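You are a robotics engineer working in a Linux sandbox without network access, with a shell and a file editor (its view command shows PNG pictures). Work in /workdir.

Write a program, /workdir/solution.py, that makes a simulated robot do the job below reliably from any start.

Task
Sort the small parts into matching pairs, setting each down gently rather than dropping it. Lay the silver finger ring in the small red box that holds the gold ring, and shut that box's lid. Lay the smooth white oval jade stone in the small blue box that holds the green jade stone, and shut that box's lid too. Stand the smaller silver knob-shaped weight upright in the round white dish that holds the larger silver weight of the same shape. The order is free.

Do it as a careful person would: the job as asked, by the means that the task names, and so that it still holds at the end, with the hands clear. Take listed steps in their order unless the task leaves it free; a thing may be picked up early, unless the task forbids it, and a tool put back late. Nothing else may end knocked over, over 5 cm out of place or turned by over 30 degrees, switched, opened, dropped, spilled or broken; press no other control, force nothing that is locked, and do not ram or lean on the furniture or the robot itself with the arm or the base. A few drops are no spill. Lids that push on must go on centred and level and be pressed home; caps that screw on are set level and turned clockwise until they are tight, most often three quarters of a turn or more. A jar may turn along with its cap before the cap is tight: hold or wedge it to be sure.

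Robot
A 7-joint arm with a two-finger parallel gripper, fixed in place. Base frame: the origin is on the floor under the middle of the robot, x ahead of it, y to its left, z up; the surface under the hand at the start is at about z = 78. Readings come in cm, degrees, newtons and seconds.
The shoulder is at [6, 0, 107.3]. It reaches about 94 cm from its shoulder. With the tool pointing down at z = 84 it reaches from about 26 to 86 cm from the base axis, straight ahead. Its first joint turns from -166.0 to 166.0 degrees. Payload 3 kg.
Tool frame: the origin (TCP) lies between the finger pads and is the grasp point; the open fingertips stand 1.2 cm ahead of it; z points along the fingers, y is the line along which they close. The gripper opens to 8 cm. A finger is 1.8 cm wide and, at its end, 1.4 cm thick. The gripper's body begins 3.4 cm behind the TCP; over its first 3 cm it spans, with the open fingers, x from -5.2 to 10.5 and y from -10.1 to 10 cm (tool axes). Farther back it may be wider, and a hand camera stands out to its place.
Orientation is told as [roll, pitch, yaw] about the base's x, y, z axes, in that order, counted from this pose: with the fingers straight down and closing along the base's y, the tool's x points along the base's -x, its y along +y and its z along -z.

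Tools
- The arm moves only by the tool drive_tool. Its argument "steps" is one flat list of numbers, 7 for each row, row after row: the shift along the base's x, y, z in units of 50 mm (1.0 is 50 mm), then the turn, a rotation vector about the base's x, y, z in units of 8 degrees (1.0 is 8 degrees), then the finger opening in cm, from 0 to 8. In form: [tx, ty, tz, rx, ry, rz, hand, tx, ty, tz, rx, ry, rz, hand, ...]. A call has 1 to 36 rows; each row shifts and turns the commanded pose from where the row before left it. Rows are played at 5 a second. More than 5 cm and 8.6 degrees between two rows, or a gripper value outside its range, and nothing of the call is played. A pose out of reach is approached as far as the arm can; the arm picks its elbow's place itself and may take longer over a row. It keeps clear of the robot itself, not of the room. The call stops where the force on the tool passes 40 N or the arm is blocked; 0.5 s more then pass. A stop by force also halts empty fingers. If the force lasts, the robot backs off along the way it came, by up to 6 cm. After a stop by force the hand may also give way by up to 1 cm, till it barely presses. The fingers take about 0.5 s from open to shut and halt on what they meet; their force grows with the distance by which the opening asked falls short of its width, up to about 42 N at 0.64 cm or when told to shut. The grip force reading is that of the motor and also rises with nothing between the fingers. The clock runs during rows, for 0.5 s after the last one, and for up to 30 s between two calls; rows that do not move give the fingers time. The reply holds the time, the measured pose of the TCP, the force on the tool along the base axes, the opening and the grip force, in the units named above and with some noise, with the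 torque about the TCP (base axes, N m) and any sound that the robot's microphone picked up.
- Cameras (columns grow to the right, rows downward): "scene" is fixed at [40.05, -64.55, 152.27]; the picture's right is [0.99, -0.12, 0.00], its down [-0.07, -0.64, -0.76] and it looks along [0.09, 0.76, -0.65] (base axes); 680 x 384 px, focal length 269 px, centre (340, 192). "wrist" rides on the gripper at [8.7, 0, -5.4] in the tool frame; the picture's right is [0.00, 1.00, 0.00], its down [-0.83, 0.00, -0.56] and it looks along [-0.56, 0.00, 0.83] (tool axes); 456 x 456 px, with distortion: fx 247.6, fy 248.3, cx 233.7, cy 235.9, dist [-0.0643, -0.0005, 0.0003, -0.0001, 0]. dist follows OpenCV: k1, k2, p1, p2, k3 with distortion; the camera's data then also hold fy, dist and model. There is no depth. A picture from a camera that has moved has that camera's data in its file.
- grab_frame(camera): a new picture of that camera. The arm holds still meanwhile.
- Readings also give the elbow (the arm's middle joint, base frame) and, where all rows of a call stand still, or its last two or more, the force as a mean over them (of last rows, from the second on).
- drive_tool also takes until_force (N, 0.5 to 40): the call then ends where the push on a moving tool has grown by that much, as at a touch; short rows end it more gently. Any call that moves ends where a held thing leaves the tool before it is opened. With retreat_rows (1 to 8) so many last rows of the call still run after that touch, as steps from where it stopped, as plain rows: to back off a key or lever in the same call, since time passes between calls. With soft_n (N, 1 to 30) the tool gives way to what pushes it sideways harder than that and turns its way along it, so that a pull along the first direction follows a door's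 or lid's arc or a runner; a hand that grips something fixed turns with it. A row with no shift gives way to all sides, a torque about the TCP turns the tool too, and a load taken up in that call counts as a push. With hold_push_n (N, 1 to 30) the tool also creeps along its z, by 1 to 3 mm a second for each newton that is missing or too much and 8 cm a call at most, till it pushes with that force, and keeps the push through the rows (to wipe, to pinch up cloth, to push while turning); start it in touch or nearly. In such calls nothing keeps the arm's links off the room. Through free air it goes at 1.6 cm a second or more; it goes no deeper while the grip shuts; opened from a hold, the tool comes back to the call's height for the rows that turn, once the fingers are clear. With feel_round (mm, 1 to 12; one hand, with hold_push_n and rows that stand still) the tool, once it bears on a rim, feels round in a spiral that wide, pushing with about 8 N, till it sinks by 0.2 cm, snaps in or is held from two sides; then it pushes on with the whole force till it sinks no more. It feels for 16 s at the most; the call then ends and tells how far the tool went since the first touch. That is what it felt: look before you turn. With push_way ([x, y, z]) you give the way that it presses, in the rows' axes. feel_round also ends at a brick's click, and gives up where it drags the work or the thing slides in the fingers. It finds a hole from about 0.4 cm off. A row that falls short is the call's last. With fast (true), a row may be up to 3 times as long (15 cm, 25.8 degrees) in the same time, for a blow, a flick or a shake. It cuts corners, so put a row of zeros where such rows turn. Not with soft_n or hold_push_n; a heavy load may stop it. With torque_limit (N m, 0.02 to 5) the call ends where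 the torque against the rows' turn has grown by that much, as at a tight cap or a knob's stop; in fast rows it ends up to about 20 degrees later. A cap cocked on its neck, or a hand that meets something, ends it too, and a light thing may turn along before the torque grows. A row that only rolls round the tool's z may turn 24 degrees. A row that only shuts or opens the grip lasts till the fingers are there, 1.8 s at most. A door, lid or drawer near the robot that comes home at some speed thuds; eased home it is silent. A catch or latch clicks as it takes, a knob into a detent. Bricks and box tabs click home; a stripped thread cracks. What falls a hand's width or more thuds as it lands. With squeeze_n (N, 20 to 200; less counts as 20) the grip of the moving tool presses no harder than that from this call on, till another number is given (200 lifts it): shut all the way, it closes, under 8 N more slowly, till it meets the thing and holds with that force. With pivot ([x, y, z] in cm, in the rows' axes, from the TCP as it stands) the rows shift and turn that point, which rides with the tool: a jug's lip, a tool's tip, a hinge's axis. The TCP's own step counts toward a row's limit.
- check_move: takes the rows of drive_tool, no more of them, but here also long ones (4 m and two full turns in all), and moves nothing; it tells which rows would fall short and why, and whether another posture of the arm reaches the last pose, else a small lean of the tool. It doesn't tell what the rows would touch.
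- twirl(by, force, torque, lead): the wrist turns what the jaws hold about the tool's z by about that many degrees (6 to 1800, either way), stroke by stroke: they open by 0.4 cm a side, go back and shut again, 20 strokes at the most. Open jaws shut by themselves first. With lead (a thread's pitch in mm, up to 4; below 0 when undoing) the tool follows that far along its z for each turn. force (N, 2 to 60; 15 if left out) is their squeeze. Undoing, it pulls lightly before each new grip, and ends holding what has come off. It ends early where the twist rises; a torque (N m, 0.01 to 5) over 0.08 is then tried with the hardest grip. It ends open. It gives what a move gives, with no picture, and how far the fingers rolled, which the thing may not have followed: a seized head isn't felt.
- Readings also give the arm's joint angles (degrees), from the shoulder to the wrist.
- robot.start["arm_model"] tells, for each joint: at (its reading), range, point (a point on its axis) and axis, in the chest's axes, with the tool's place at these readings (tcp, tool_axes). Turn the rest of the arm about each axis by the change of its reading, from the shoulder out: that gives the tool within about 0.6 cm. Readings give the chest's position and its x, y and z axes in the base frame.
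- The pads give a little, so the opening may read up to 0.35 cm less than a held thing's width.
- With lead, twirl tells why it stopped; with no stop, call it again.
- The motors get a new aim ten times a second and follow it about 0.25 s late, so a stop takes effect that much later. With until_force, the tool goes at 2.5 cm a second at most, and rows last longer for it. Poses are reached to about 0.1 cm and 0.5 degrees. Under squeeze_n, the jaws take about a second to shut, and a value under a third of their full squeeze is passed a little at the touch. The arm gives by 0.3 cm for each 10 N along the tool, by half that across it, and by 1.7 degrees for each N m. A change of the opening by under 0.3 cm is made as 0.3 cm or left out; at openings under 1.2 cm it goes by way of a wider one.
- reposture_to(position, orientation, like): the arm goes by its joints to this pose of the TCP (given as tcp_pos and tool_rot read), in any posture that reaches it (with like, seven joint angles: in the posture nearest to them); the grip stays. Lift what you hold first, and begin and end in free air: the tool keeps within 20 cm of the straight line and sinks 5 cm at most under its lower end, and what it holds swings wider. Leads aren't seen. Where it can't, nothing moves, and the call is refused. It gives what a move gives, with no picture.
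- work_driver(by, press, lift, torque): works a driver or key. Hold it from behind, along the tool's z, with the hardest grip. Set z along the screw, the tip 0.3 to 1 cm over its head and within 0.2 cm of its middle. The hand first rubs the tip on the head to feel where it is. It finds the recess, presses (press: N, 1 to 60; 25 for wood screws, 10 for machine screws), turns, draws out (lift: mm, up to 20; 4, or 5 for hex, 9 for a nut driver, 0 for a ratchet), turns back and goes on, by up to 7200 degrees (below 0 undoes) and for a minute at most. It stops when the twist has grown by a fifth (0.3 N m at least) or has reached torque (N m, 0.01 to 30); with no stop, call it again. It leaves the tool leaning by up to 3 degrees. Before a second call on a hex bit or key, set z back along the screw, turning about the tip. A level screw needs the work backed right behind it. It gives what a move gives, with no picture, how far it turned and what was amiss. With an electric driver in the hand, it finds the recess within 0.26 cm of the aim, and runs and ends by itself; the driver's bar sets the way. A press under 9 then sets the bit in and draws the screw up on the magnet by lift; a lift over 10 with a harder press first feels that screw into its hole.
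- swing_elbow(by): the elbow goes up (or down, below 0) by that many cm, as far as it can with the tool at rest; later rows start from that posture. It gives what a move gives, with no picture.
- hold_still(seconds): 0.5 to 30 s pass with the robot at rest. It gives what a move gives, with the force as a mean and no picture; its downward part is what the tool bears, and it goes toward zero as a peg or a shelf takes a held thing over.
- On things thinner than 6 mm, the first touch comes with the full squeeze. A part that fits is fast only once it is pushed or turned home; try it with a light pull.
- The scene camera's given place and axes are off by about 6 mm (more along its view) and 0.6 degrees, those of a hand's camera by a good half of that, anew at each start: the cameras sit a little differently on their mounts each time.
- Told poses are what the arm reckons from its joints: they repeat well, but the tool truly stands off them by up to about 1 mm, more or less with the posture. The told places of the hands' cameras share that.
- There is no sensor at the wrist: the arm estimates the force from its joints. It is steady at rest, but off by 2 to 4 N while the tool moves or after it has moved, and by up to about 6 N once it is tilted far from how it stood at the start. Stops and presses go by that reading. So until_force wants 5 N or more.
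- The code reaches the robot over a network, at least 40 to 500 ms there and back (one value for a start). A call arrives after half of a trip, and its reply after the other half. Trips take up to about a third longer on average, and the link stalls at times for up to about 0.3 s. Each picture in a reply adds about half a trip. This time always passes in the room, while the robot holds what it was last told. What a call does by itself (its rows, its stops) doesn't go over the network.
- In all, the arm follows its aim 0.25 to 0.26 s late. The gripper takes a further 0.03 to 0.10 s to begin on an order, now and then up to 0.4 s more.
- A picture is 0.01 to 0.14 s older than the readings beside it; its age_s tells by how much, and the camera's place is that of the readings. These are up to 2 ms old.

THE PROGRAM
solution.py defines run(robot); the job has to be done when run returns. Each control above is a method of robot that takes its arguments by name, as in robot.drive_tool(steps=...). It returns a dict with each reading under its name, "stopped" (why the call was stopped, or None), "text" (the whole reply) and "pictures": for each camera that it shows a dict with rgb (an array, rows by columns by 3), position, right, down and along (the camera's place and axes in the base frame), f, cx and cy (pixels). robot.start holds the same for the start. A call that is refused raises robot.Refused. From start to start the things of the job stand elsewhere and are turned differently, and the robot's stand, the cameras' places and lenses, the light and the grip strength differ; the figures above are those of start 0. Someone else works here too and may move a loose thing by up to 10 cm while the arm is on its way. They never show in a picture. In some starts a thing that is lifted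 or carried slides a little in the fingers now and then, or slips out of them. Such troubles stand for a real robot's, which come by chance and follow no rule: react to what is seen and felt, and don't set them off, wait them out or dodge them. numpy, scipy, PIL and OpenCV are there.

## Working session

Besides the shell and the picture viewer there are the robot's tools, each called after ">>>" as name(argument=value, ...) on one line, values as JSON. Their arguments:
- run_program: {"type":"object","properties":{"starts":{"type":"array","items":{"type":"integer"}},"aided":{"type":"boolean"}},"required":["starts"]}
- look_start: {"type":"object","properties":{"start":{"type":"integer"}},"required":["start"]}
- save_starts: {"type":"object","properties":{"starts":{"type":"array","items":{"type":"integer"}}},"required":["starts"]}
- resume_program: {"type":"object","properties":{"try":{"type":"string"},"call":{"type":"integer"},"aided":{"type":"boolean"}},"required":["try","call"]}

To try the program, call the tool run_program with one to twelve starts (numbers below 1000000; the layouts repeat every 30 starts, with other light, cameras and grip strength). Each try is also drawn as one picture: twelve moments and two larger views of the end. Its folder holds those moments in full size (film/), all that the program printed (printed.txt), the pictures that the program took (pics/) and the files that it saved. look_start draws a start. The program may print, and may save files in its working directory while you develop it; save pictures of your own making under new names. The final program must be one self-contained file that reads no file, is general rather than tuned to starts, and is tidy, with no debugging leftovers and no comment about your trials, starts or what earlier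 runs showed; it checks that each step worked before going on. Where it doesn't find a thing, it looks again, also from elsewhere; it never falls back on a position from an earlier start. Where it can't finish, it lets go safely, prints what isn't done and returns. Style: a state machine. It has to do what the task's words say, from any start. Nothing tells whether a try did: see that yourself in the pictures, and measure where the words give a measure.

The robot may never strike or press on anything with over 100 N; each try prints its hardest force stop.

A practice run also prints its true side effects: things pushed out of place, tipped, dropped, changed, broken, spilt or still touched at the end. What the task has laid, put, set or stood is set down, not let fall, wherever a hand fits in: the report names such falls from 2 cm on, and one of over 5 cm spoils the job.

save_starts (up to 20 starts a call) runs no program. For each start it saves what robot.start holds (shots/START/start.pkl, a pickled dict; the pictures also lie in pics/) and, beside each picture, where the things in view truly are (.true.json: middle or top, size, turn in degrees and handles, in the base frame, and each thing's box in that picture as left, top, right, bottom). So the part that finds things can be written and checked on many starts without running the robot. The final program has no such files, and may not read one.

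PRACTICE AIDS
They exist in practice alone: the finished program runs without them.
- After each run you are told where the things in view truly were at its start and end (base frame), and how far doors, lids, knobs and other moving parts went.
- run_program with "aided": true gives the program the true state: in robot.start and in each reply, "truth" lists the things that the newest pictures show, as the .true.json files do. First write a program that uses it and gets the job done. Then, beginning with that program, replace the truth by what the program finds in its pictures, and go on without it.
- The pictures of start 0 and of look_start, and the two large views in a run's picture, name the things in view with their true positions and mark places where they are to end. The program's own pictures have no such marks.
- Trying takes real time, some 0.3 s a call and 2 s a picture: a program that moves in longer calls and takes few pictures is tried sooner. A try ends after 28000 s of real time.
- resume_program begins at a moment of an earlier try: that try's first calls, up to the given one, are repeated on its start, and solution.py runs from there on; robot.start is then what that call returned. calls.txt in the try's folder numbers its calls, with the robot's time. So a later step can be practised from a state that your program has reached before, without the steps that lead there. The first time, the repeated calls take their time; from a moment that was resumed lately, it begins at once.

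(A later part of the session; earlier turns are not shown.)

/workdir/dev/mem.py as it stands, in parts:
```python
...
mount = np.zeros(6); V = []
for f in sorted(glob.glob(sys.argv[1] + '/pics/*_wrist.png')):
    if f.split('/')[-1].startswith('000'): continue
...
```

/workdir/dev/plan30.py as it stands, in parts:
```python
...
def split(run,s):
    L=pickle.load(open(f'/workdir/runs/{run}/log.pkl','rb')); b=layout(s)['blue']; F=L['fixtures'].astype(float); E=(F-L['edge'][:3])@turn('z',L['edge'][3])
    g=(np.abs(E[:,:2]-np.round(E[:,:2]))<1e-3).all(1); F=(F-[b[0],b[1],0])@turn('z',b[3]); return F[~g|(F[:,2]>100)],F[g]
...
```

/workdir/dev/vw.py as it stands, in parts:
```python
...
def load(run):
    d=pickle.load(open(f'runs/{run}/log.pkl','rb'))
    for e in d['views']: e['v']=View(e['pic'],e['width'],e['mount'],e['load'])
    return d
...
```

View /workdir/runs/055_start3026/film.png

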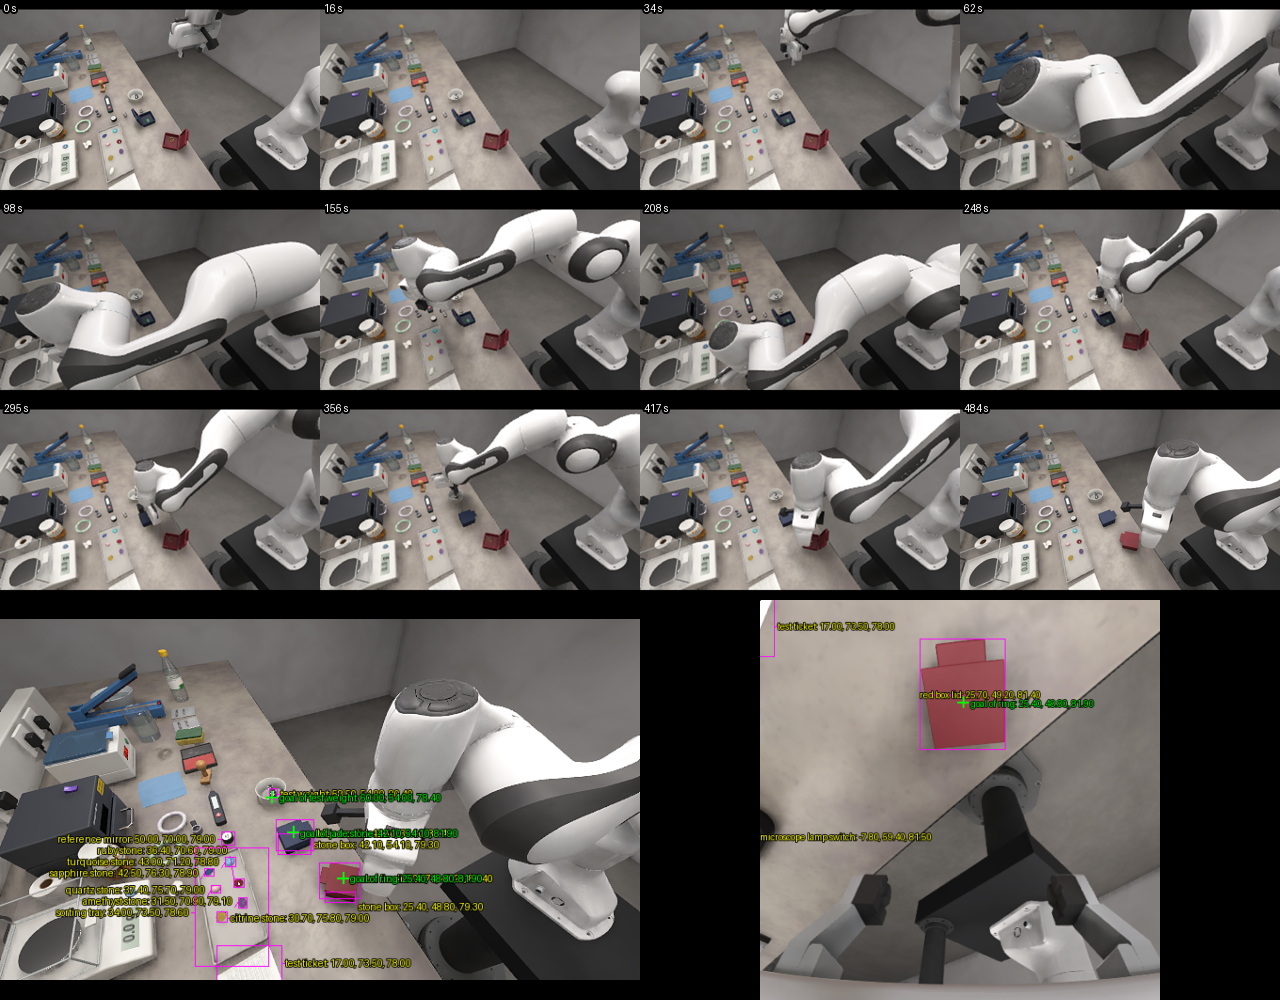

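```bash
cd /workdir && for d in runs/055_*; do echo "$d: $(ls $d | tr '\n' ' ') pics $(ls $d/pics/*.png | wc -l)"; cat $d/printed.txt | cut -c1-160; done; head -30 runs/055_start3026/calls.txt | cut -c1-200; ls runs/055_start3026/pics | head -20; cat dev/vw.py
```

```text
runs/055_start3022: calls.txt film film.png pics printed.txt solution.py  pics 48
runs/055_start3023: calls.txt film film.png pics printed.txt solution.py  pics 53
runs/055_start3024: calls.txt film film.png pics printed.txt solution.py  pics 57
pick: stopped in row 6: the held thing left the tool; the commanded pose is now the measured one
place: stopped in row 6: the held thing left the tool; the commanded pose is now the measured one
runs/055_start3025: calls.txt film film.png pics printed.txt solution.py  pics 62
place: stopped in row 6: the held thing left the tool; the commanded pose is now the measured one
runs/055_start3026: calls.txt film film.png pics printed.txt solution.py  pics 47
runs/055_start3028: calls.txt film film.png pics printed.txt solution.py  pics 47
1 1.9 s drive_tool
2 4.0 s reposture_to
3 5.9 s reposture_to
4 6.3 s grab_frame
5 8.5 s reposture_to
6 8.8 s grab_frame
7 11.1 s reposture_to
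8 11.4 s grab_frame
9 13.5 s reposture_to
10 16.3 s drive_tool
11 18.2 s reposture_to
12 18.6 s grab_frame
13 20.8 s reposture_to
14 21.1 s grab_frame
15 22.8 s reposture_to
16 23.3 s grab_frame
17 25.1 s reposture_to
18 25.5 s grab_frame
19 27.8 s reposture_to
20 28.1 s grab_frame
21 30.0 s reposture_to
22 30.3 s grab_frame
23 32.1 s reposture_to
24 32.4 s grab_frame
25 34.4 s reposture_to
26 34.7 s grab_frame
27 48.6 s drive_tool
28 49.2 s grab_frame
29 52.0 s drive_tool
30 52.4 s grab_frame
000_scene.json
000_scene.png
000_wrist.json
000_wrist.png
005_wrist.json
005_wrist.png
007_wrist.json
007_wrist.png
010_wrist.json
010_wrist.png
016_wrist.json
016_wrist.png
018_wrist.json
018_wrist.png
021_wrist.json
021_wrist.png
023_wrist.json
023_wrist.png
026_wrist.json
026_wrist.png
import sys; sys.path.insert(0,'dev')
from t9 import *
def load(run):
    d=pickle.load(open(f'runs/{run}/log.pkl','rb'))
    for e in d['views']: e['v']=View(e['pic'],e['width'],e['mount'],e['load'])
    return d
def sheet(ims,n=4,name='dev/v1.png'):
    ims=list(ims)
    while len(ims)%n: ims.append(0*ims[0])
    cv2.imwrite(name,np.vstack([np.hstack(ims[i:i+n]) for i in range(0,len(ims),n)]))
def full(e,i,S=0.8):
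    v=e['v']; im=v.rgb[:,:,::-1].astype(float); im=np.uint8(255*np.clip(im/np.percentile(im,99.5),0,1)**0.75).copy()
    c,_=cv2.findContours(np.uint8(~v.clear),cv2.RETR_LIST,cv2.CHAIN_APPROX_NONE); cv2.drawContours(im,c,-1,(0,200,0),1)
    im=cv2.resize(im,None,fx=S,fy=S,interpolation=cv2.INTER_AREA); cv2.putText(im,f"{i} {e['state']}",(3,14),0,0.5,(0,255,255)); return im
if __name__=='__main__':
    d=load(sys.argv[1]); idx=[int(a) for a in sys.argv[2:]]
    sheet([full(d['views'][i],i) for i in idx])
```

```bash
cd /workdir && md5sum solution.py && cat runs/055_start3026/pics/010_wrist.json && tail -5 runs/055_start3026/calls.txt && ls runs/055_start3026/film && sed -n 1,60p src/a_base.py
```

```text
fbaf6cf93ad50b5dd18c371ed38d51c5  solution.py
{"position": [12.03, 23.13, 116.61], "right": [-0.9687, 0.2483, 0.0039], "down": [0.1949, 0.7504, 0.6315], "along": [0.1538, 0.6125, -0.7754], "f": 247.6, "cx": 233.7, "cy": 235.9, "fy": 248.3, "dist": [-0.0643, -0.0005, 0.0003, -0.0001, 0], "model": "radial", "age_s": 0.024}186 479.5 s drive_tool
187 480.7 s swing_elbow
188 481.1 s grab_frame
189 482.9 s drive_tool
190 483.9 s drive_tool
00_0s.png
01_16s.png
02_34s.png
03_62s.png
04_98s.png
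05_155s.png
06_208s.png
07_248s.png
08_295s.png
09_356s.png
10_417s.png
11_484s.png
"""Pairs the small parts: silver ring to the red box, white jade to the blue box, small weight to the dish.

The wrist camera surveys the bench, every thing is found by fitting its outline to the pictures, and each
grasp, set-down and route is chosen against a height map of what was seen. A state machine (Sorter) does
one pairing after the other and checks each step. Lengths are in cm and angles in degrees.

A thing's pose is (x, y, z of its foot, yaw). A tool pose is (x, y, z, yaw, lean): the hand camera rides
behind the heading `yaw`, and a positive lean swings the fingertips forward along that heading.
"""
import contextlib
import copy
import functools
import itertools
from dataclasses import dataclass, field, replace

import cv2
import numpy as np
from scipy.ndimage import label, maximum_filter, morphological_gradient
from scipy.optimize import least_squares
from scipy.spatial import cKDTree
from scipy.spatial.transform import Rotation

TABLE = 78.0
SHOULDER = np.array([6.0, 0.0, 107.3])
UP = np.array([0.0, 0.0, 1.0])


class Setback(Exception):
    """A step did not work out; the state machine decides how to go on."""


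# ---------------------------------------------------------------- geometry

def heading(angle):
    """Level unit vectors (x, y, 0) at the given angles."""
    angle = np.radians(angle)
    return np.stack([np.cos(angle), np.sin(angle), 0 * angle], -1)


def azimuth(point):
    offset = np.asarray(point)[..., :2] - SHOULDER[:2]
    return np.degrees(np.arctan2(offset[..., 1], offset[..., 0]))


def spacing(a, b):
    """Level distance between points."""
    return np.linalg.norm(np.asarray(a)[..., :2] - np.asarray(b)[..., :2], axis=-1)


def wrapped(angle, centre=0.0):
    return (angle - centre + 180) % 360 - 180 + centre


def skew(a, b):
    """The angle between the lines along which two poses point."""
    return wrapped(2 * (a[3] - b[3])) / 2


def turn(axis, angle):
    return Rotation.from_euler(axis, angle, degrees=True).as_matrix()
```

```bash
cd /workdir && cat > dev/chk.py <<'E'
"""usage: chk.py RUNPREFIX  start:rx,ry,bx,by,dx,dy ...   -> dev/v1.png, last close views of each holder"""
import sys, glob, json, numpy as np, cv2
rows = []
for spec in sys.argv[2:]:
    start, nums = spec.split(':'); nums = np.array(nums.split(','), float).reshape(3, 2)
    d = glob.glob(f'runs/{sys.argv[1]}_start{start}')[0]
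    pics = sorted(glob.glob(d + '/pics/*_wrist.png'), key=lambda p: int(p.split('/')[-1].split('_')[0]))
    row = []
    for k, (x, y) in enumerate(nums):
        crops = []
        for p in pics:
            c = json.load(open(p[:-4] + '.json')); q = np.array([x, y, 79.0]) - c['position']
            z = q @ c['along']
            if z < 3 or np.linalg.norm(q) > 27: continue
            u, v = c['cx'] + c['f'] * (q @ c['right']) / z, c['cy'] + c['f'] * (q @ c['down']) / z
            if not (70 < u < 386 and 50 < v < 330): continue
            r = int(c['f'] * 5.2 / z); im = cv2.copyMakeBorder(cv2.imread(p), 200, 200, 200, 200, 0)
            im = im[int(v) + 200 - r:int(v) + 200 + r, int(u) + 200 - r:int(u) + 200 + r].astype(float)
            im = np.uint8(255 * np.clip(im / np.percentile(im, 99.7), 0, 1) ** 0.8)
            im = cv2.resize(im, (160, 160), interpolation=cv2.INTER_CUBIC)
            cv2.putText(im, f"{start} {p.split('/')[-1].split('_')[0]}", (2, 12), 0, 0.4, (0, 255, 255))
            crops.append((im, np.hypot(u - c['cx'], v - c['cy']), p))
        n = (4, 4, 2)[k]
        if k < 2:   # last four views up to the first one that shows the lid shut
            col = [np.median(c[0][55:105, 55:105].reshape(-1, 3).std(0)) for c in crops]
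            shut = next((i for i in range(len(crops)) if all(s < 9 for s in col[i:i + 1]) and i > 2), len(crops) - 1)
            crops = crops[:shut + 1]
        crops = [c[0] for c in crops[-n:]]
        row += [np.zeros((160, 160, 3), np.uint8)] * (n - len(crops)) + crops
    rows.append(np.hstack(row))
cv2.imwrite('dev/v1.png', np.vstack(rows))
E
python dev/chk.py 055 3022:9.7,62.2,37,59,55,59 3023:18.9,48.2,47,49,65,49 3024:39.8,25,64.3,4.9,77.1,-7.8 3025:8.9,47.7,37,49,55,49 3026:25.4,48.8,42,54,60,54 3028:9.2,56.1,47,54,65,54
```

```text
(no output)
```

View /workdir/dev/v1.png

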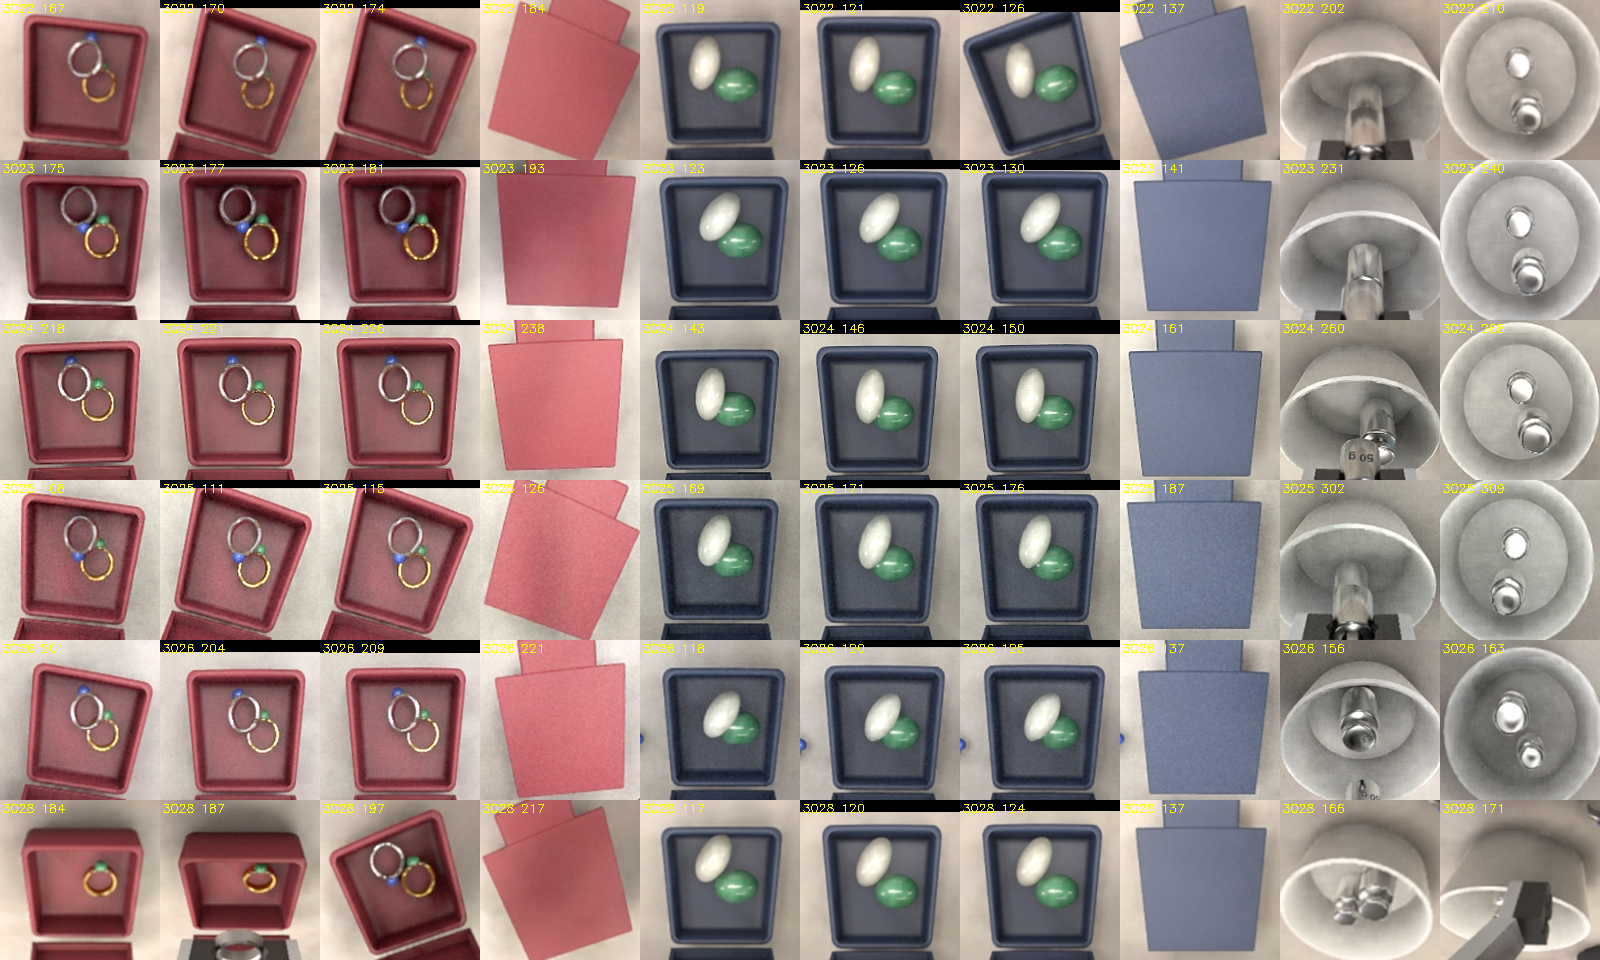

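>>> run_program(starts=[3029,3012,3019,3020,3021,3027], aided=false)

```text
start 3029: the program ran to its end; ended at 539 s after 212 calls; force stops 0; side effects: none; picture: runs/056_start3029/film.png
truly, at the start (base frame, cm): ring middle [27.1, 45.8, 78.4], turned 49.0 degrees; stone box middle [5.4, 58.1, 79.3], turned -51.0 degrees; red box lid middle [9.5, 61.4, 84.5], turned to 105.0 degrees (shut 0.0, open 105.0); jade stone middle [20.4, 71.3, 78.9], turned 148.0 degrees; stone box middle [37.0, 49.0, 79.3], turned 0.0 degrees; blue box lid middle [37.0, 54.3, 84.5], turned to 105.0 degrees (shut 0.0, open 105.0); test weight middle [50.4, 60.0, 79.6], turned 167.0 degrees; gel dish top [55.0, 49.0, 78.4], turned 0.0 degrees; zoom knob middle [-14.9, 60.9, 111.9], turned to 0.0 degrees (shut 0.0, open 180.0); focus knob middle [-19.8, 58.5, 97.7], turned to -0.8 degrees (shut -90.0, open 180.0); ring middle [4.5, 58.9, 78.8], turned -51.0 degrees; microscope lamp switch middle [-12.8, 54.4, 81.5], turned to -12.0 degrees (shut -12.0, open 12.0); microscope head middle [-21.1, 65.2, 112.2], slid to -0.0 (shut -0.6, open 1.2); test ticket middle [12.0, 68.5, 78.0], turned 3.0 degrees; gem microscope middle [-18.7, 70.5, 91.1], turned 0.0 degrees; amethyst stone middle [26.5, 65.9, 79.1], turned 7.0 degrees
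truly, at the end (base frame, cm): red box lid middle [5.0, 57.8, 81.4], turned to -0.0 degrees (shut 0.0, open 105.0); stone box middle [37.1, 49.1, 79.3], turned 0.0 degrees; blue box lid middle [37.1, 48.6, 81.4], turned to -0.0 degrees (shut 0.0, open 105.0); test weight middle [55.8, 48.6, 80.0], turned 54.0 degrees; gel dish top [55.0, 49.0, 78.4], turned 0.0 degrees; test ticket middle [12.0, 68.5, 78.0], turned 3.0 degrees; amethyst stone middle [26.5, 65.9, 79.1], turned 7.0 degrees; citrine stone middle [25.7, 70.8, 79.0], turned -165.0 degrees; sorting tray middle [29.0, 68.5, 78.6], turned 0.0 degrees; ruby stone middle [31.4, 65.6, 79.0], turned 54.0 degrees; zoom knob middle [-14.9, 60.9, 111.9], turned to 0.0 degrees (shut 0.0, open 180.0); focus knob middle [-19.8, 58.5, 97.7], turned to -0.8 degrees (shut -90.0, open 180.0); quartz stone middle [32.4, 70.7, 79.0], turned -118.0 degrees; paper cup middle [-4.3, 83.8, 81.5], turned 0.0 degrees; gem microscope middle [-18.7, 70.5, 91.1], turned 0.0 degrees; turquoise stone middle [38.0, 66.1, 78.8], turned 101.0 degrees
truly, parts that move: red box lid turns from 0 (shut) to 105 (open) degrees: 105 at the start, -0 to 105 on the way, -0 at the end; blue box lid turns from 0 (shut) to 105 (open) degrees: 105 at the start, -0 to 105 on the way, -0 at the end; zoom knob turns from 0 (shut) to 180 (open) degrees: 0 at the start, 0 to 0 on the way, 0 at the end; focus knob turns from -90 (shut) to 180 (open) degrees: -0.8 at the start, -0.8 to -0.8 on the way, -0.8 at the end; microscope lamp switch turns from -12 (shut) to 12 (open) degrees: -12 at the start, -12 to -12 on the way, -12 at the end; microscope head slides from -6 (shut) to 12 (open) mm: -0 at the start, -0 to -0 on the way, -0 at the end; diamond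 tester power button slides from 0 (shut) to 2 (open) mm: -0 at the start, -0 to -0 on the way, -0 at the end; tare button slides from 0 (shut) to 2 (open) mm: -0 at the start, -0 to -0 on the way, -0 at the end

start 3012: the program ran to its end; ended at 529 s after 211 calls; force stops 0; side effects: none; picture: runs/056_start3012/film.png
truly, at the start (base frame, cm): ring middle [60.2, 23.3, 78.4], turned -133.0 degrees; stone box middle [36.9, 39.7, 79.3], turned -174.0 degrees; red box lid middle [37.5, 34.5, 84.5], turned to 105.0 degrees (shut 0.0, open 105.0); jade stone middle [68.4, 39.6, 78.9], turned 103.0 degrees; stone box middle [64.3, 12.0, 79.3], turned -45.0 degrees; blue box lid middle [68.1, 15.8, 84.5], turned to 105.0 degrees (shut 0.0, open 105.0); test weight middle [57.4, 16.8, 79.6], turned 9.0 degrees; gel dish top [77.1, -0.7, 78.4], turned -45.0 degrees; zoom knob middle [36.1, 57.2, 111.9], turned to 0.0 degrees (shut 0.0, open 180.0); focus knob middle [30.9, 58.9, 97.7], turned to -0.8 degrees (shut -90.0, open 180.0); microscope head middle [34.7, 64.5, 112.2], slid to -0.0 (shut -0.6, open 1.2); microscope lamp switch middle [33.0, 51.1, 81.5], turned to -12.0 degrees (shut -12.0, open 12.0); ring middle [38.1, 40.1, 78.8], turned -174.0 degrees; gem microscope middle [40.2, 66.7, 91.1], turned -45.0 degrees
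truly, at the end (base frame, cm): stone box middle [36.9, 40.1, 79.3], turned -175.0 degrees; red box lid middle [36.9, 40.6, 81.4], turned to -0.0 degrees (shut 0.0, open 105.0); microscope lamp switch middle [33.0, 51.1, 81.5], turned to -12.0 degrees (shut -12.0, open 12.0); focus knob middle [30.9, 58.9, 97.7], turned to -0.8 degrees (shut -90.0, open 180.0); zoom knob middle [36.1, 57.2, 111.9], turned to 0.0 degrees (shut 0.0, open 180.0); gem microscope middle [40.2, 66.7, 91.1], turned -45.0 degrees; microscope head middle [34.7, 64.5, 112.2], slid to -0.0 (shut -0.6, open 1.2); test ticket middle [60.5, 43.5, 78.0], turned -42.0 degrees; amethyst stone middle [68.9, 31.4, 79.1], turned -38.0 degrees; citrine stone middle [71.7, 35.4, 79.0], turned 150.0 degrees; ruby stone middle [72.1, 27.7, 79.0], turned 9.0 degrees; sorting tray middle [72.5, 31.5, 78.6], turned -45.0 degrees
truly, parts that move: red box lid turns from 0 (shut) to 105 (open) degrees: 105 at the start, -0 to 105 on the way, -0 at the end; blue box lid turns from 0 (shut) to 105 (open) degrees: 105 at the start, -0 to 105 on the way, -0 at the end; zoom knob turns from 0 (shut) to 180 (open) degrees: 0 at the start, 0 to 0 on the way, 0 at the end; focus knob turns from -90 (shut) to 180 (open) degrees: -0.8 at the start, -0.8 to -0.8 on the way, -0.8 at the end; microscope head slides from -6 (shut) to 12 (open) mm: -0 at the start, -0 to -0 on the way, -0 at the end; microscope lamp switch turns from -12 (shut) to 12 (open) degrees: -12 at the start, -12 to -12 on the way, -12 at the end; cabinet plus button slides from 0 (shut) to 2 (open) mm: -0 at the start, -0 to -0 on the way, -0 at the end; cabinet minus button slides from 0 (shut) to 2 (open) mm: -0 at the start, -0 to -0 on the way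, -0 at the end

start 3019: the program ran to its end; ended at 561 s after 246 calls; force stops 0; side effects: none; picture: runs/056_start3019/film.png
truly, at the start (base frame, cm): ring middle [37.7, 60.8, 78.4], turned 80.0 degrees; stone box middle [4.8, 65.7, 79.3], turned 32.0 degrees; red box lid middle [2.0, 70.2, 84.5], turned to 105.0 degrees (shut 0.0, open 105.0); jade stone middle [25.4, 76.3, 78.9], turned 148.0 degrees; stone box middle [42.0, 54.0, 79.3], turned 0.0 degrees; blue box lid middle [42.0, 59.3, 84.5], turned to 105.0 degrees (shut 0.0, open 105.0); test weight middle [37.8, 45.5, 79.6], turned 115.0 degrees; gel dish top [60.0, 54.0, 78.4], turned 0.0 degrees; jade stone middle [41.0, 54.0, 78.9], turned 0.0 degrees
truly, at the end (base frame, cm): red box lid middle [5.1, 65.3, 81.4], turned to -0.0 degrees (shut 0.0, open 105.0); stone box middle [42.1, 54.1, 79.3], turned 0.0 degrees; blue box lid middle [42.1, 53.6, 81.4], turned to 0.0 degrees (shut 0.0, open 105.0); test weight middle [61.2, 53.9, 80.0], turned 17.0 degrees; gel dish top [60.0, 54.0, 78.4], turned 0.0 degrees; microscope lamp switch middle [-7.8, 59.4, 81.5], turned to -12.0 degrees (shut -12.0, open 12.0); test ticket middle [17.0, 73.5, 78.0], turned 3.0 degrees; gem microscope middle [-13.7, 75.5, 91.1], turned 0.0 degrees; amethyst stone middle [31.5, 70.9, 79.1], turned 7.0 degrees; paper cup middle [0.7, 88.8, 81.5], turned 0.0 degrees; citrine stone middle [30.6, 75.8, 79.0], turned -165.0 degrees; sorting tray middle [34.0, 73.5, 78.6], turned 0.0 degrees; ruby stone middle [36.4, 70.6, 79.0], turned 54.0 degrees; quartz stone middle [37.4, 75.7, 79.0], turned -118.0 degrees; turquoise stone middle [43.0, 71.2, 78.8], turned 101.0 degrees
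truly, parts that move: red box lid turns from 0 (shut) to 105 (open) degrees: 105 at the start, -0 to 105 on the way, -0 at the end; blue box lid turns from 0 (shut) to 105 (open) degrees: 105 at the start, 0 to 105 on the way, 0 at the end; focus knob turns from -90 (shut) to 180 (open) degrees: -0.8 at the start, -0.8 to -0.8 on the way, -0.8 at the end; microscope lamp switch turns from -12 (shut) to 12 (open) degrees: -12 at the start, -12 to -12 on the way, -12 at the end; microscope head slides from -6 (shut) to 12 (open) mm: -0 at the start, -0 to -0 on the way, -0 at the end; cabinet plus button slides from 0 (shut) to 2 (open) mm: -0 at the start, -0 to -0 on the way, -0 at the end; cabinet minus button slides from 0 (shut) to 2 (open) mm: -0 at the start, -0 to -0 on the way, -0 at the end; cabinet drying button slides from 0 (shut) to 2 (open) mm: -0 at the start, -0 to -0 on the way, -0 at the end

start 3020: the program ran to its end; ended at 471 s after 199 calls; force stops 0; side effects: none; picture: runs/056_start3020/film.png
truly, at the start (base frame, cm): stone box middle [45.2, 28.5, 79.3], turned 12.0 degrees; red box lid middle [44.1, 33.7, 84.5], turned to 105.0 degrees (shut 0.0, open 105.0); jade stone middle [71.9, 43.1, 78.9], turned 103.0 degrees; stone box middle [67.9, 15.6, 79.3], turned -45.0 degrees; blue box lid middle [71.6, 19.3, 84.5], turned to 105.0 degrees (shut 0.0, open 105.0); test weight middle [75.4, 17.1, 79.6], turned 61.0 degrees; ring middle [44.0, 28.1, 78.8], turned 12.0 degrees; jade stone middle [67.2, 16.3, 78.9], turned -45.0 degrees; microscope lamp switch middle [36.5, 54.6, 81.5], turned to -12.0 degrees (shut -12.0, open 12.0); focus knob middle [34.4, 62.4, 97.7], turned to -0.8 degrees (shut -90.0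, open 180.0); amethyst stone middle [72.4, 35.0, 79.1], turned -38.0 degrees; test ticket middle [64.0, 47.0, 78.0], turned -42.0 degrees; ruby stone middle [75.7, 31.3, 79.0], turned 9.0 degrees; microscope head middle [38.2, 68.1, 112.2], slid to -0.0 (shut -0.6, open 1.2); sorting tray middle [76.0, 35.0, 78.6], turned -45.0 degrees
truly, at the end (base frame, cm): stone box middle [45.3, 28.6, 79.3], turned 11.0 degrees; red box lid middle [45.4, 28.1, 81.4], turned to -0.0 degrees (shut 0.0, open 105.0); stone box middle [68.0, 15.6, 79.3], turned -45.0 degrees; blue box lid middle [67.7, 15.2, 81.4], turned to -0.0 degrees (shut 0.0, open 105.0); test weight middle [80.7, 1.3, 80.0], turned 91.0 degrees; microscope lamp switch middle [36.5, 54.6, 81.5], turned to -12.0 degrees (shut -12.0, open 12.0); focus knob middle [34.4, 62.4, 97.7], turned to -0.8 degrees (shut -90.0, open 180.0); test ticket middle [64.0, 47.0, 78.0], turned -42.0 degrees; gem microscope middle [43.7, 70.2, 91.1], turned -45.0 degrees; microscope head middle [38.2, 68.1, 112.2], slid to -0.0 (shut -0.6, open 1.2); sorting tray middle [76.0, 35.0, 78.6], turned -45.0 degrees; paper cup middle [63.2, 69.4, 81.5], turned -45.0 degrees
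truly, parts that move: red box lid turns from 0 (shut) to 105 (open) degrees: 105 at the start, -0 to 105 on the way, -0 at the end; blue box lid turns from 0 (shut) to 105 (open) degrees: 105 at the start, -0 to 105 on the way, -0 at the end; microscope lamp switch turns from -12 (shut) to 12 (open) degrees: -12 at the start, -12 to -12 on the way, -12 at the end; focus knob turns from -90 (shut) to 180 (open) degrees: -0.8 at the start, -0.8 to -0.8 on the way, -0.8 at the end; microscope head slides from -6 (shut) to 12 (open) mm: -0 at the start, -0 to -0 on the way, -0 at the end; cabinet plus button slides from 0 (shut) to 2 (open) mm: -0 at the start, -0 to -0 on the way, -0 at the end; cabinet minus button slides from 0 (shut) to 2 (open) mm: -0 at the start, -0 to -0 on the way, -0 at the end; cabinet drying button slides from 0 (shut) to 2 (open) mm: -0 at the start, -0 to -0 on the way, -0 at the end

start 3021: the program ran to its end; ended at 538 s after 228 calls; force stops 0; side effects: none; picture: runs/056_start3021/film.png
truly, at the start (base frame, cm): ring middle [48.9, 48.2, 78.4], turned 145.0 degrees; stone box middle [11.4, 59.3, 79.3], turned 63.0 degrees; red box lid middle [6.7, 61.7, 84.5], turned to 105.0 degrees (shut 0.0, open 105.0); jade stone middle [30.4, 81.3, 78.9], turned 148.0 degrees; stone box middle [47.0, 59.0, 79.3], turned 0.0 degrees; blue box lid middle [47.0, 64.3, 84.5], turned to 105.0 degrees (shut 0.0, open 105.0); test weight middle [73.7, 57.9, 79.6], turned 46.0 degrees; gel dish top [65.0, 59.0, 78.4], turned 0.0 degrees; zoom knob middle [-4.9, 70.9, 111.9], turned to 0.0 degrees (shut 0.0, open 180.0); focus knob middle [-9.8, 68.5, 97.7], turned to -0.8 degrees (shut -90.0, open 180.0); ring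 middle [11.0, 58.1, 78.8], turned 63.0 degrees; microscope head middle [-11.1, 75.2, 112.2], slid to -0.0 (shut -0.6, open 1.2); microscope lamp switch middle [-2.8, 64.4, 81.5], turned to -12.0 degrees (shut -12.0, open 12.0); gem microscope middle [-8.7, 80.5, 91.1], turned 0.0 degrees; test ticket middle [22.0, 78.5, 78.0], turned 3.0 degrees
truly, at the end (base frame, cm): stone box middle [11.5, 59.4, 79.3], turned 63.0 degrees; red box lid middle [12.0, 59.1, 81.4], turned to -0.0 degrees (shut 0.0, open 105.0); stone box middle [47.1, 59.2, 79.3], turned 0.0 degrees; blue box lid middle [47.1, 58.7, 81.4], turned to -0.0 degrees (shut 0.0, open 105.0); test weight middle [65.6, 57.2, 80.0], turned 119.0 degrees; gel dish top [65.0, 59.0, 78.4], turned 0.0 degrees; test weight middle [63.5, 59.0, 80.4], turned 0.0 degrees; desiccant dish middle [65.0, 59.0, 80.0], turned 0.0 degrees; diamond tester power button middle [63.0, 75.5, 80.1], slid to -0.0 (shut 0.0, open 0.2); reference mirror middle [55.0, 75.0, 79.0], turned 0.0 degrees; diamond tester middle [68.1, 75.5, 79.0], turned 0.0 degrees; turquoise stone middle [48.0, 76.2, 78.8], turned 101.0 degrees; loupe middle [63.1, 82.3, 78.8], turned 12.0 degrees; ruby stone middle [41.4, 75.6, 79.0], turned 54.0 degrees; sapphire stone middle [47.5, 81.3, 78.9], turned -71.0 degrees; rubber stamp middle [82.5, 76.0, 81.9], turned -17.0 degrees
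truly, parts that move: red box lid turns from 0 (shut) to 105 (open) degrees: 105 at the start, -0 to 105 on the way, -0 at the end; blue box lid turns from 0 (shut) to 105 (open) degrees: 105 at the start, -0 to 105 on the way, -0 at the end; zoom knob turns from 0 (shut) to 180 (open) degrees: 0 at the start, 0 to 0 on the way, 0 at the end; focus knob turns from -90 (shut) to 180 (open) degrees: -0.8 at the start, -0.8 to -0.8 on the way, -0.8 at the end; microscope head slides from -6 (shut) to 12 (open) mm: -0 at the start, -0 to -0 on the way, -0 at the end; microscope lamp switch turns from -12 (shut) to 12 (open) degrees: -12 at the start, -12 to -12 on the way, -12 at the end; cabinet plus button slides from 0 (shut) to 2 (open) mm: -0 at the start, -0 to -0 on the way, -0 at the end; cabinet minus button slides from 0 (shut) to 2 (open) mm: -0 at the start, -0 to -0 on the way, -0 at the end

start 3027: the program ran to its end; ended at 612 s after 262 calls; force stops 0; side effects: none; picture: runs/056_start3027/film.png
truly, at the start (base frame, cm): ring middle [36.2, 42.9, 78.4], turned 4.0 degrees; stone box middle [9.6, 59.6, 79.3], turned -40.0 degrees; red box lid middle [13.0, 63.7, 84.5], turned to 105.0 degrees (shut 0.0, open 105.0); jade stone middle [30.4, 76.3, 78.9], turned 148.0 degrees; stone box middle [47.0, 54.0, 79.3], turned 0.0 degrees; blue box lid middle [47.0, 59.3, 84.5], turned to 105.0 degrees (shut 0.0, open 105.0); test weight middle [36.9, 61.3, 79.6], turned -62.0 degrees; gel dish top [65.0, 54.0, 78.4], turned 0.0 degrees; focus knob middle [-9.8, 63.5, 97.7], turned to -0.8 degrees (shut -90.0, open 180.0); microscope head middle [-11.1, 70.2, 112.2], slid to -0.0 (shut -0.6, open 1.2); microscope lamp switch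 middle [-2.8, 59.4, 81.5], turned to -12.0 degrees (shut -12.0, open 12.0); ring middle [8.5, 60.2, 78.8], turned -40.0 degrees; gem microscope middle [-8.7, 75.5, 91.1], turned 0.0 degrees
truly, at the end (base frame, cm): stone box middle [9.6, 59.6, 79.3], turned -40.0 degrees; red box lid middle [9.3, 59.3, 81.4], turned to 0.0 degrees (shut 0.0, open 105.0); stone box middle [47.1, 54.1, 79.3], turned 0.0 degrees; blue box lid middle [47.1, 53.6, 81.4], turned to -0.0 degrees (shut 0.0, open 105.0); test weight middle [66.2, 53.9, 80.0], turned -74.0 degrees; gel dish top [65.0, 54.0, 78.4], turned 0.0 degrees; test weight middle [63.5, 54.0, 80.4], turned 0.0 degrees; desiccant dish middle [65.0, 54.0, 80.0], turned 0.0 degrees; diamond tester middle [68.1, 70.5, 79.0], turned 0.0 degrees; reference mirror middle [55.0, 70.0, 79.0], turned 0.0 degrees; rubber stamp middle [82.5, 71.0, 81.9], turned -17.0 degrees; loupe middle [63.1, 77.3, 78.8], turned 12.0 degrees; jade bangle middle [67.5, 83.0, 78.6], turned 0.0 degrees; ink pad middle [95.0, 71.8, 78.8], turned -90.0 degrees; jade bangle middle [58.0, 85.2, 78.6], turned 0.0 degrees; sorting tray middle [39.0, 73.5, 78.6], turned 0.0 degrees
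truly, parts that move: red box lid turns from 0 (shut) to 105 (open) degrees: 105 at the start, 0 to 105 on the way, 0 at the end; blue box lid turns from 0 (shut) to 105 (open) degrees: 105 at the start, -0 to 105 on the way, -0 at the end; focus knob turns from -90 (shut) to 180 (open) degrees: -0.8 at the start, -0.8 to -0.8 on the way, -0.8 at the end; microscope head slides from -6 (shut) to 12 (open) mm: -0 at the start, -0 to -0 on the way, -0 at the end; microscope lamp switch turns from -12 (shut) to 12 (open) degrees: -12 at the start, -12 to -12 on the way, -12 at the end; cabinet plus button slides from 0 (shut) to 2 (open) mm: -0 at the start, -0 to -0 on the way, -0 at the end; cabinet minus button slides from 0 (shut) to 2 (open) mm: -0 at the start, -0 to -0 on the way, -0 at the end; cabinet drying button slides from 0 (shut) to 2 (open) mm: -0 at the start, -0 to -0 on the way, -0 at the end
pick: stopped in row 5: the held thing left the tool; the commanded pose is now the measured one
pick: stopped in row 4: the held thing left the tool; the commanded pose is now the measured one
```

```bash
cd /workdir && python dev/chk.py 056 3029:5.4,58.1,37,49,55,49 3012:36.9,39.9,64.3,12,77.1,-0.7 3019:4.8,65.7,42,54,60,54 3020:45.2,28.5,67.9,15.6,80.6,2.8 3021:11.4,59.3,47,59,65,59 3027:9.6,59.6,47,54,65,54; for d in runs/056_*; do echo "$d: $(cmp $d/solution.py solution.py && echo same)"; cut -c1-160 $d/printed.txt; done
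```

```text
runs/056_start3012: same
runs/056_start3019: same
runs/056_start3020: same
runs/056_start3021: same
runs/056_start3027: same
pick: stopped in row 5: the held thing left the tool; the commanded pose is now the measured one
pick: stopped in row 4: the held thing left the tool; the commanded pose is now the measured one
runs/056_start3029: same
```

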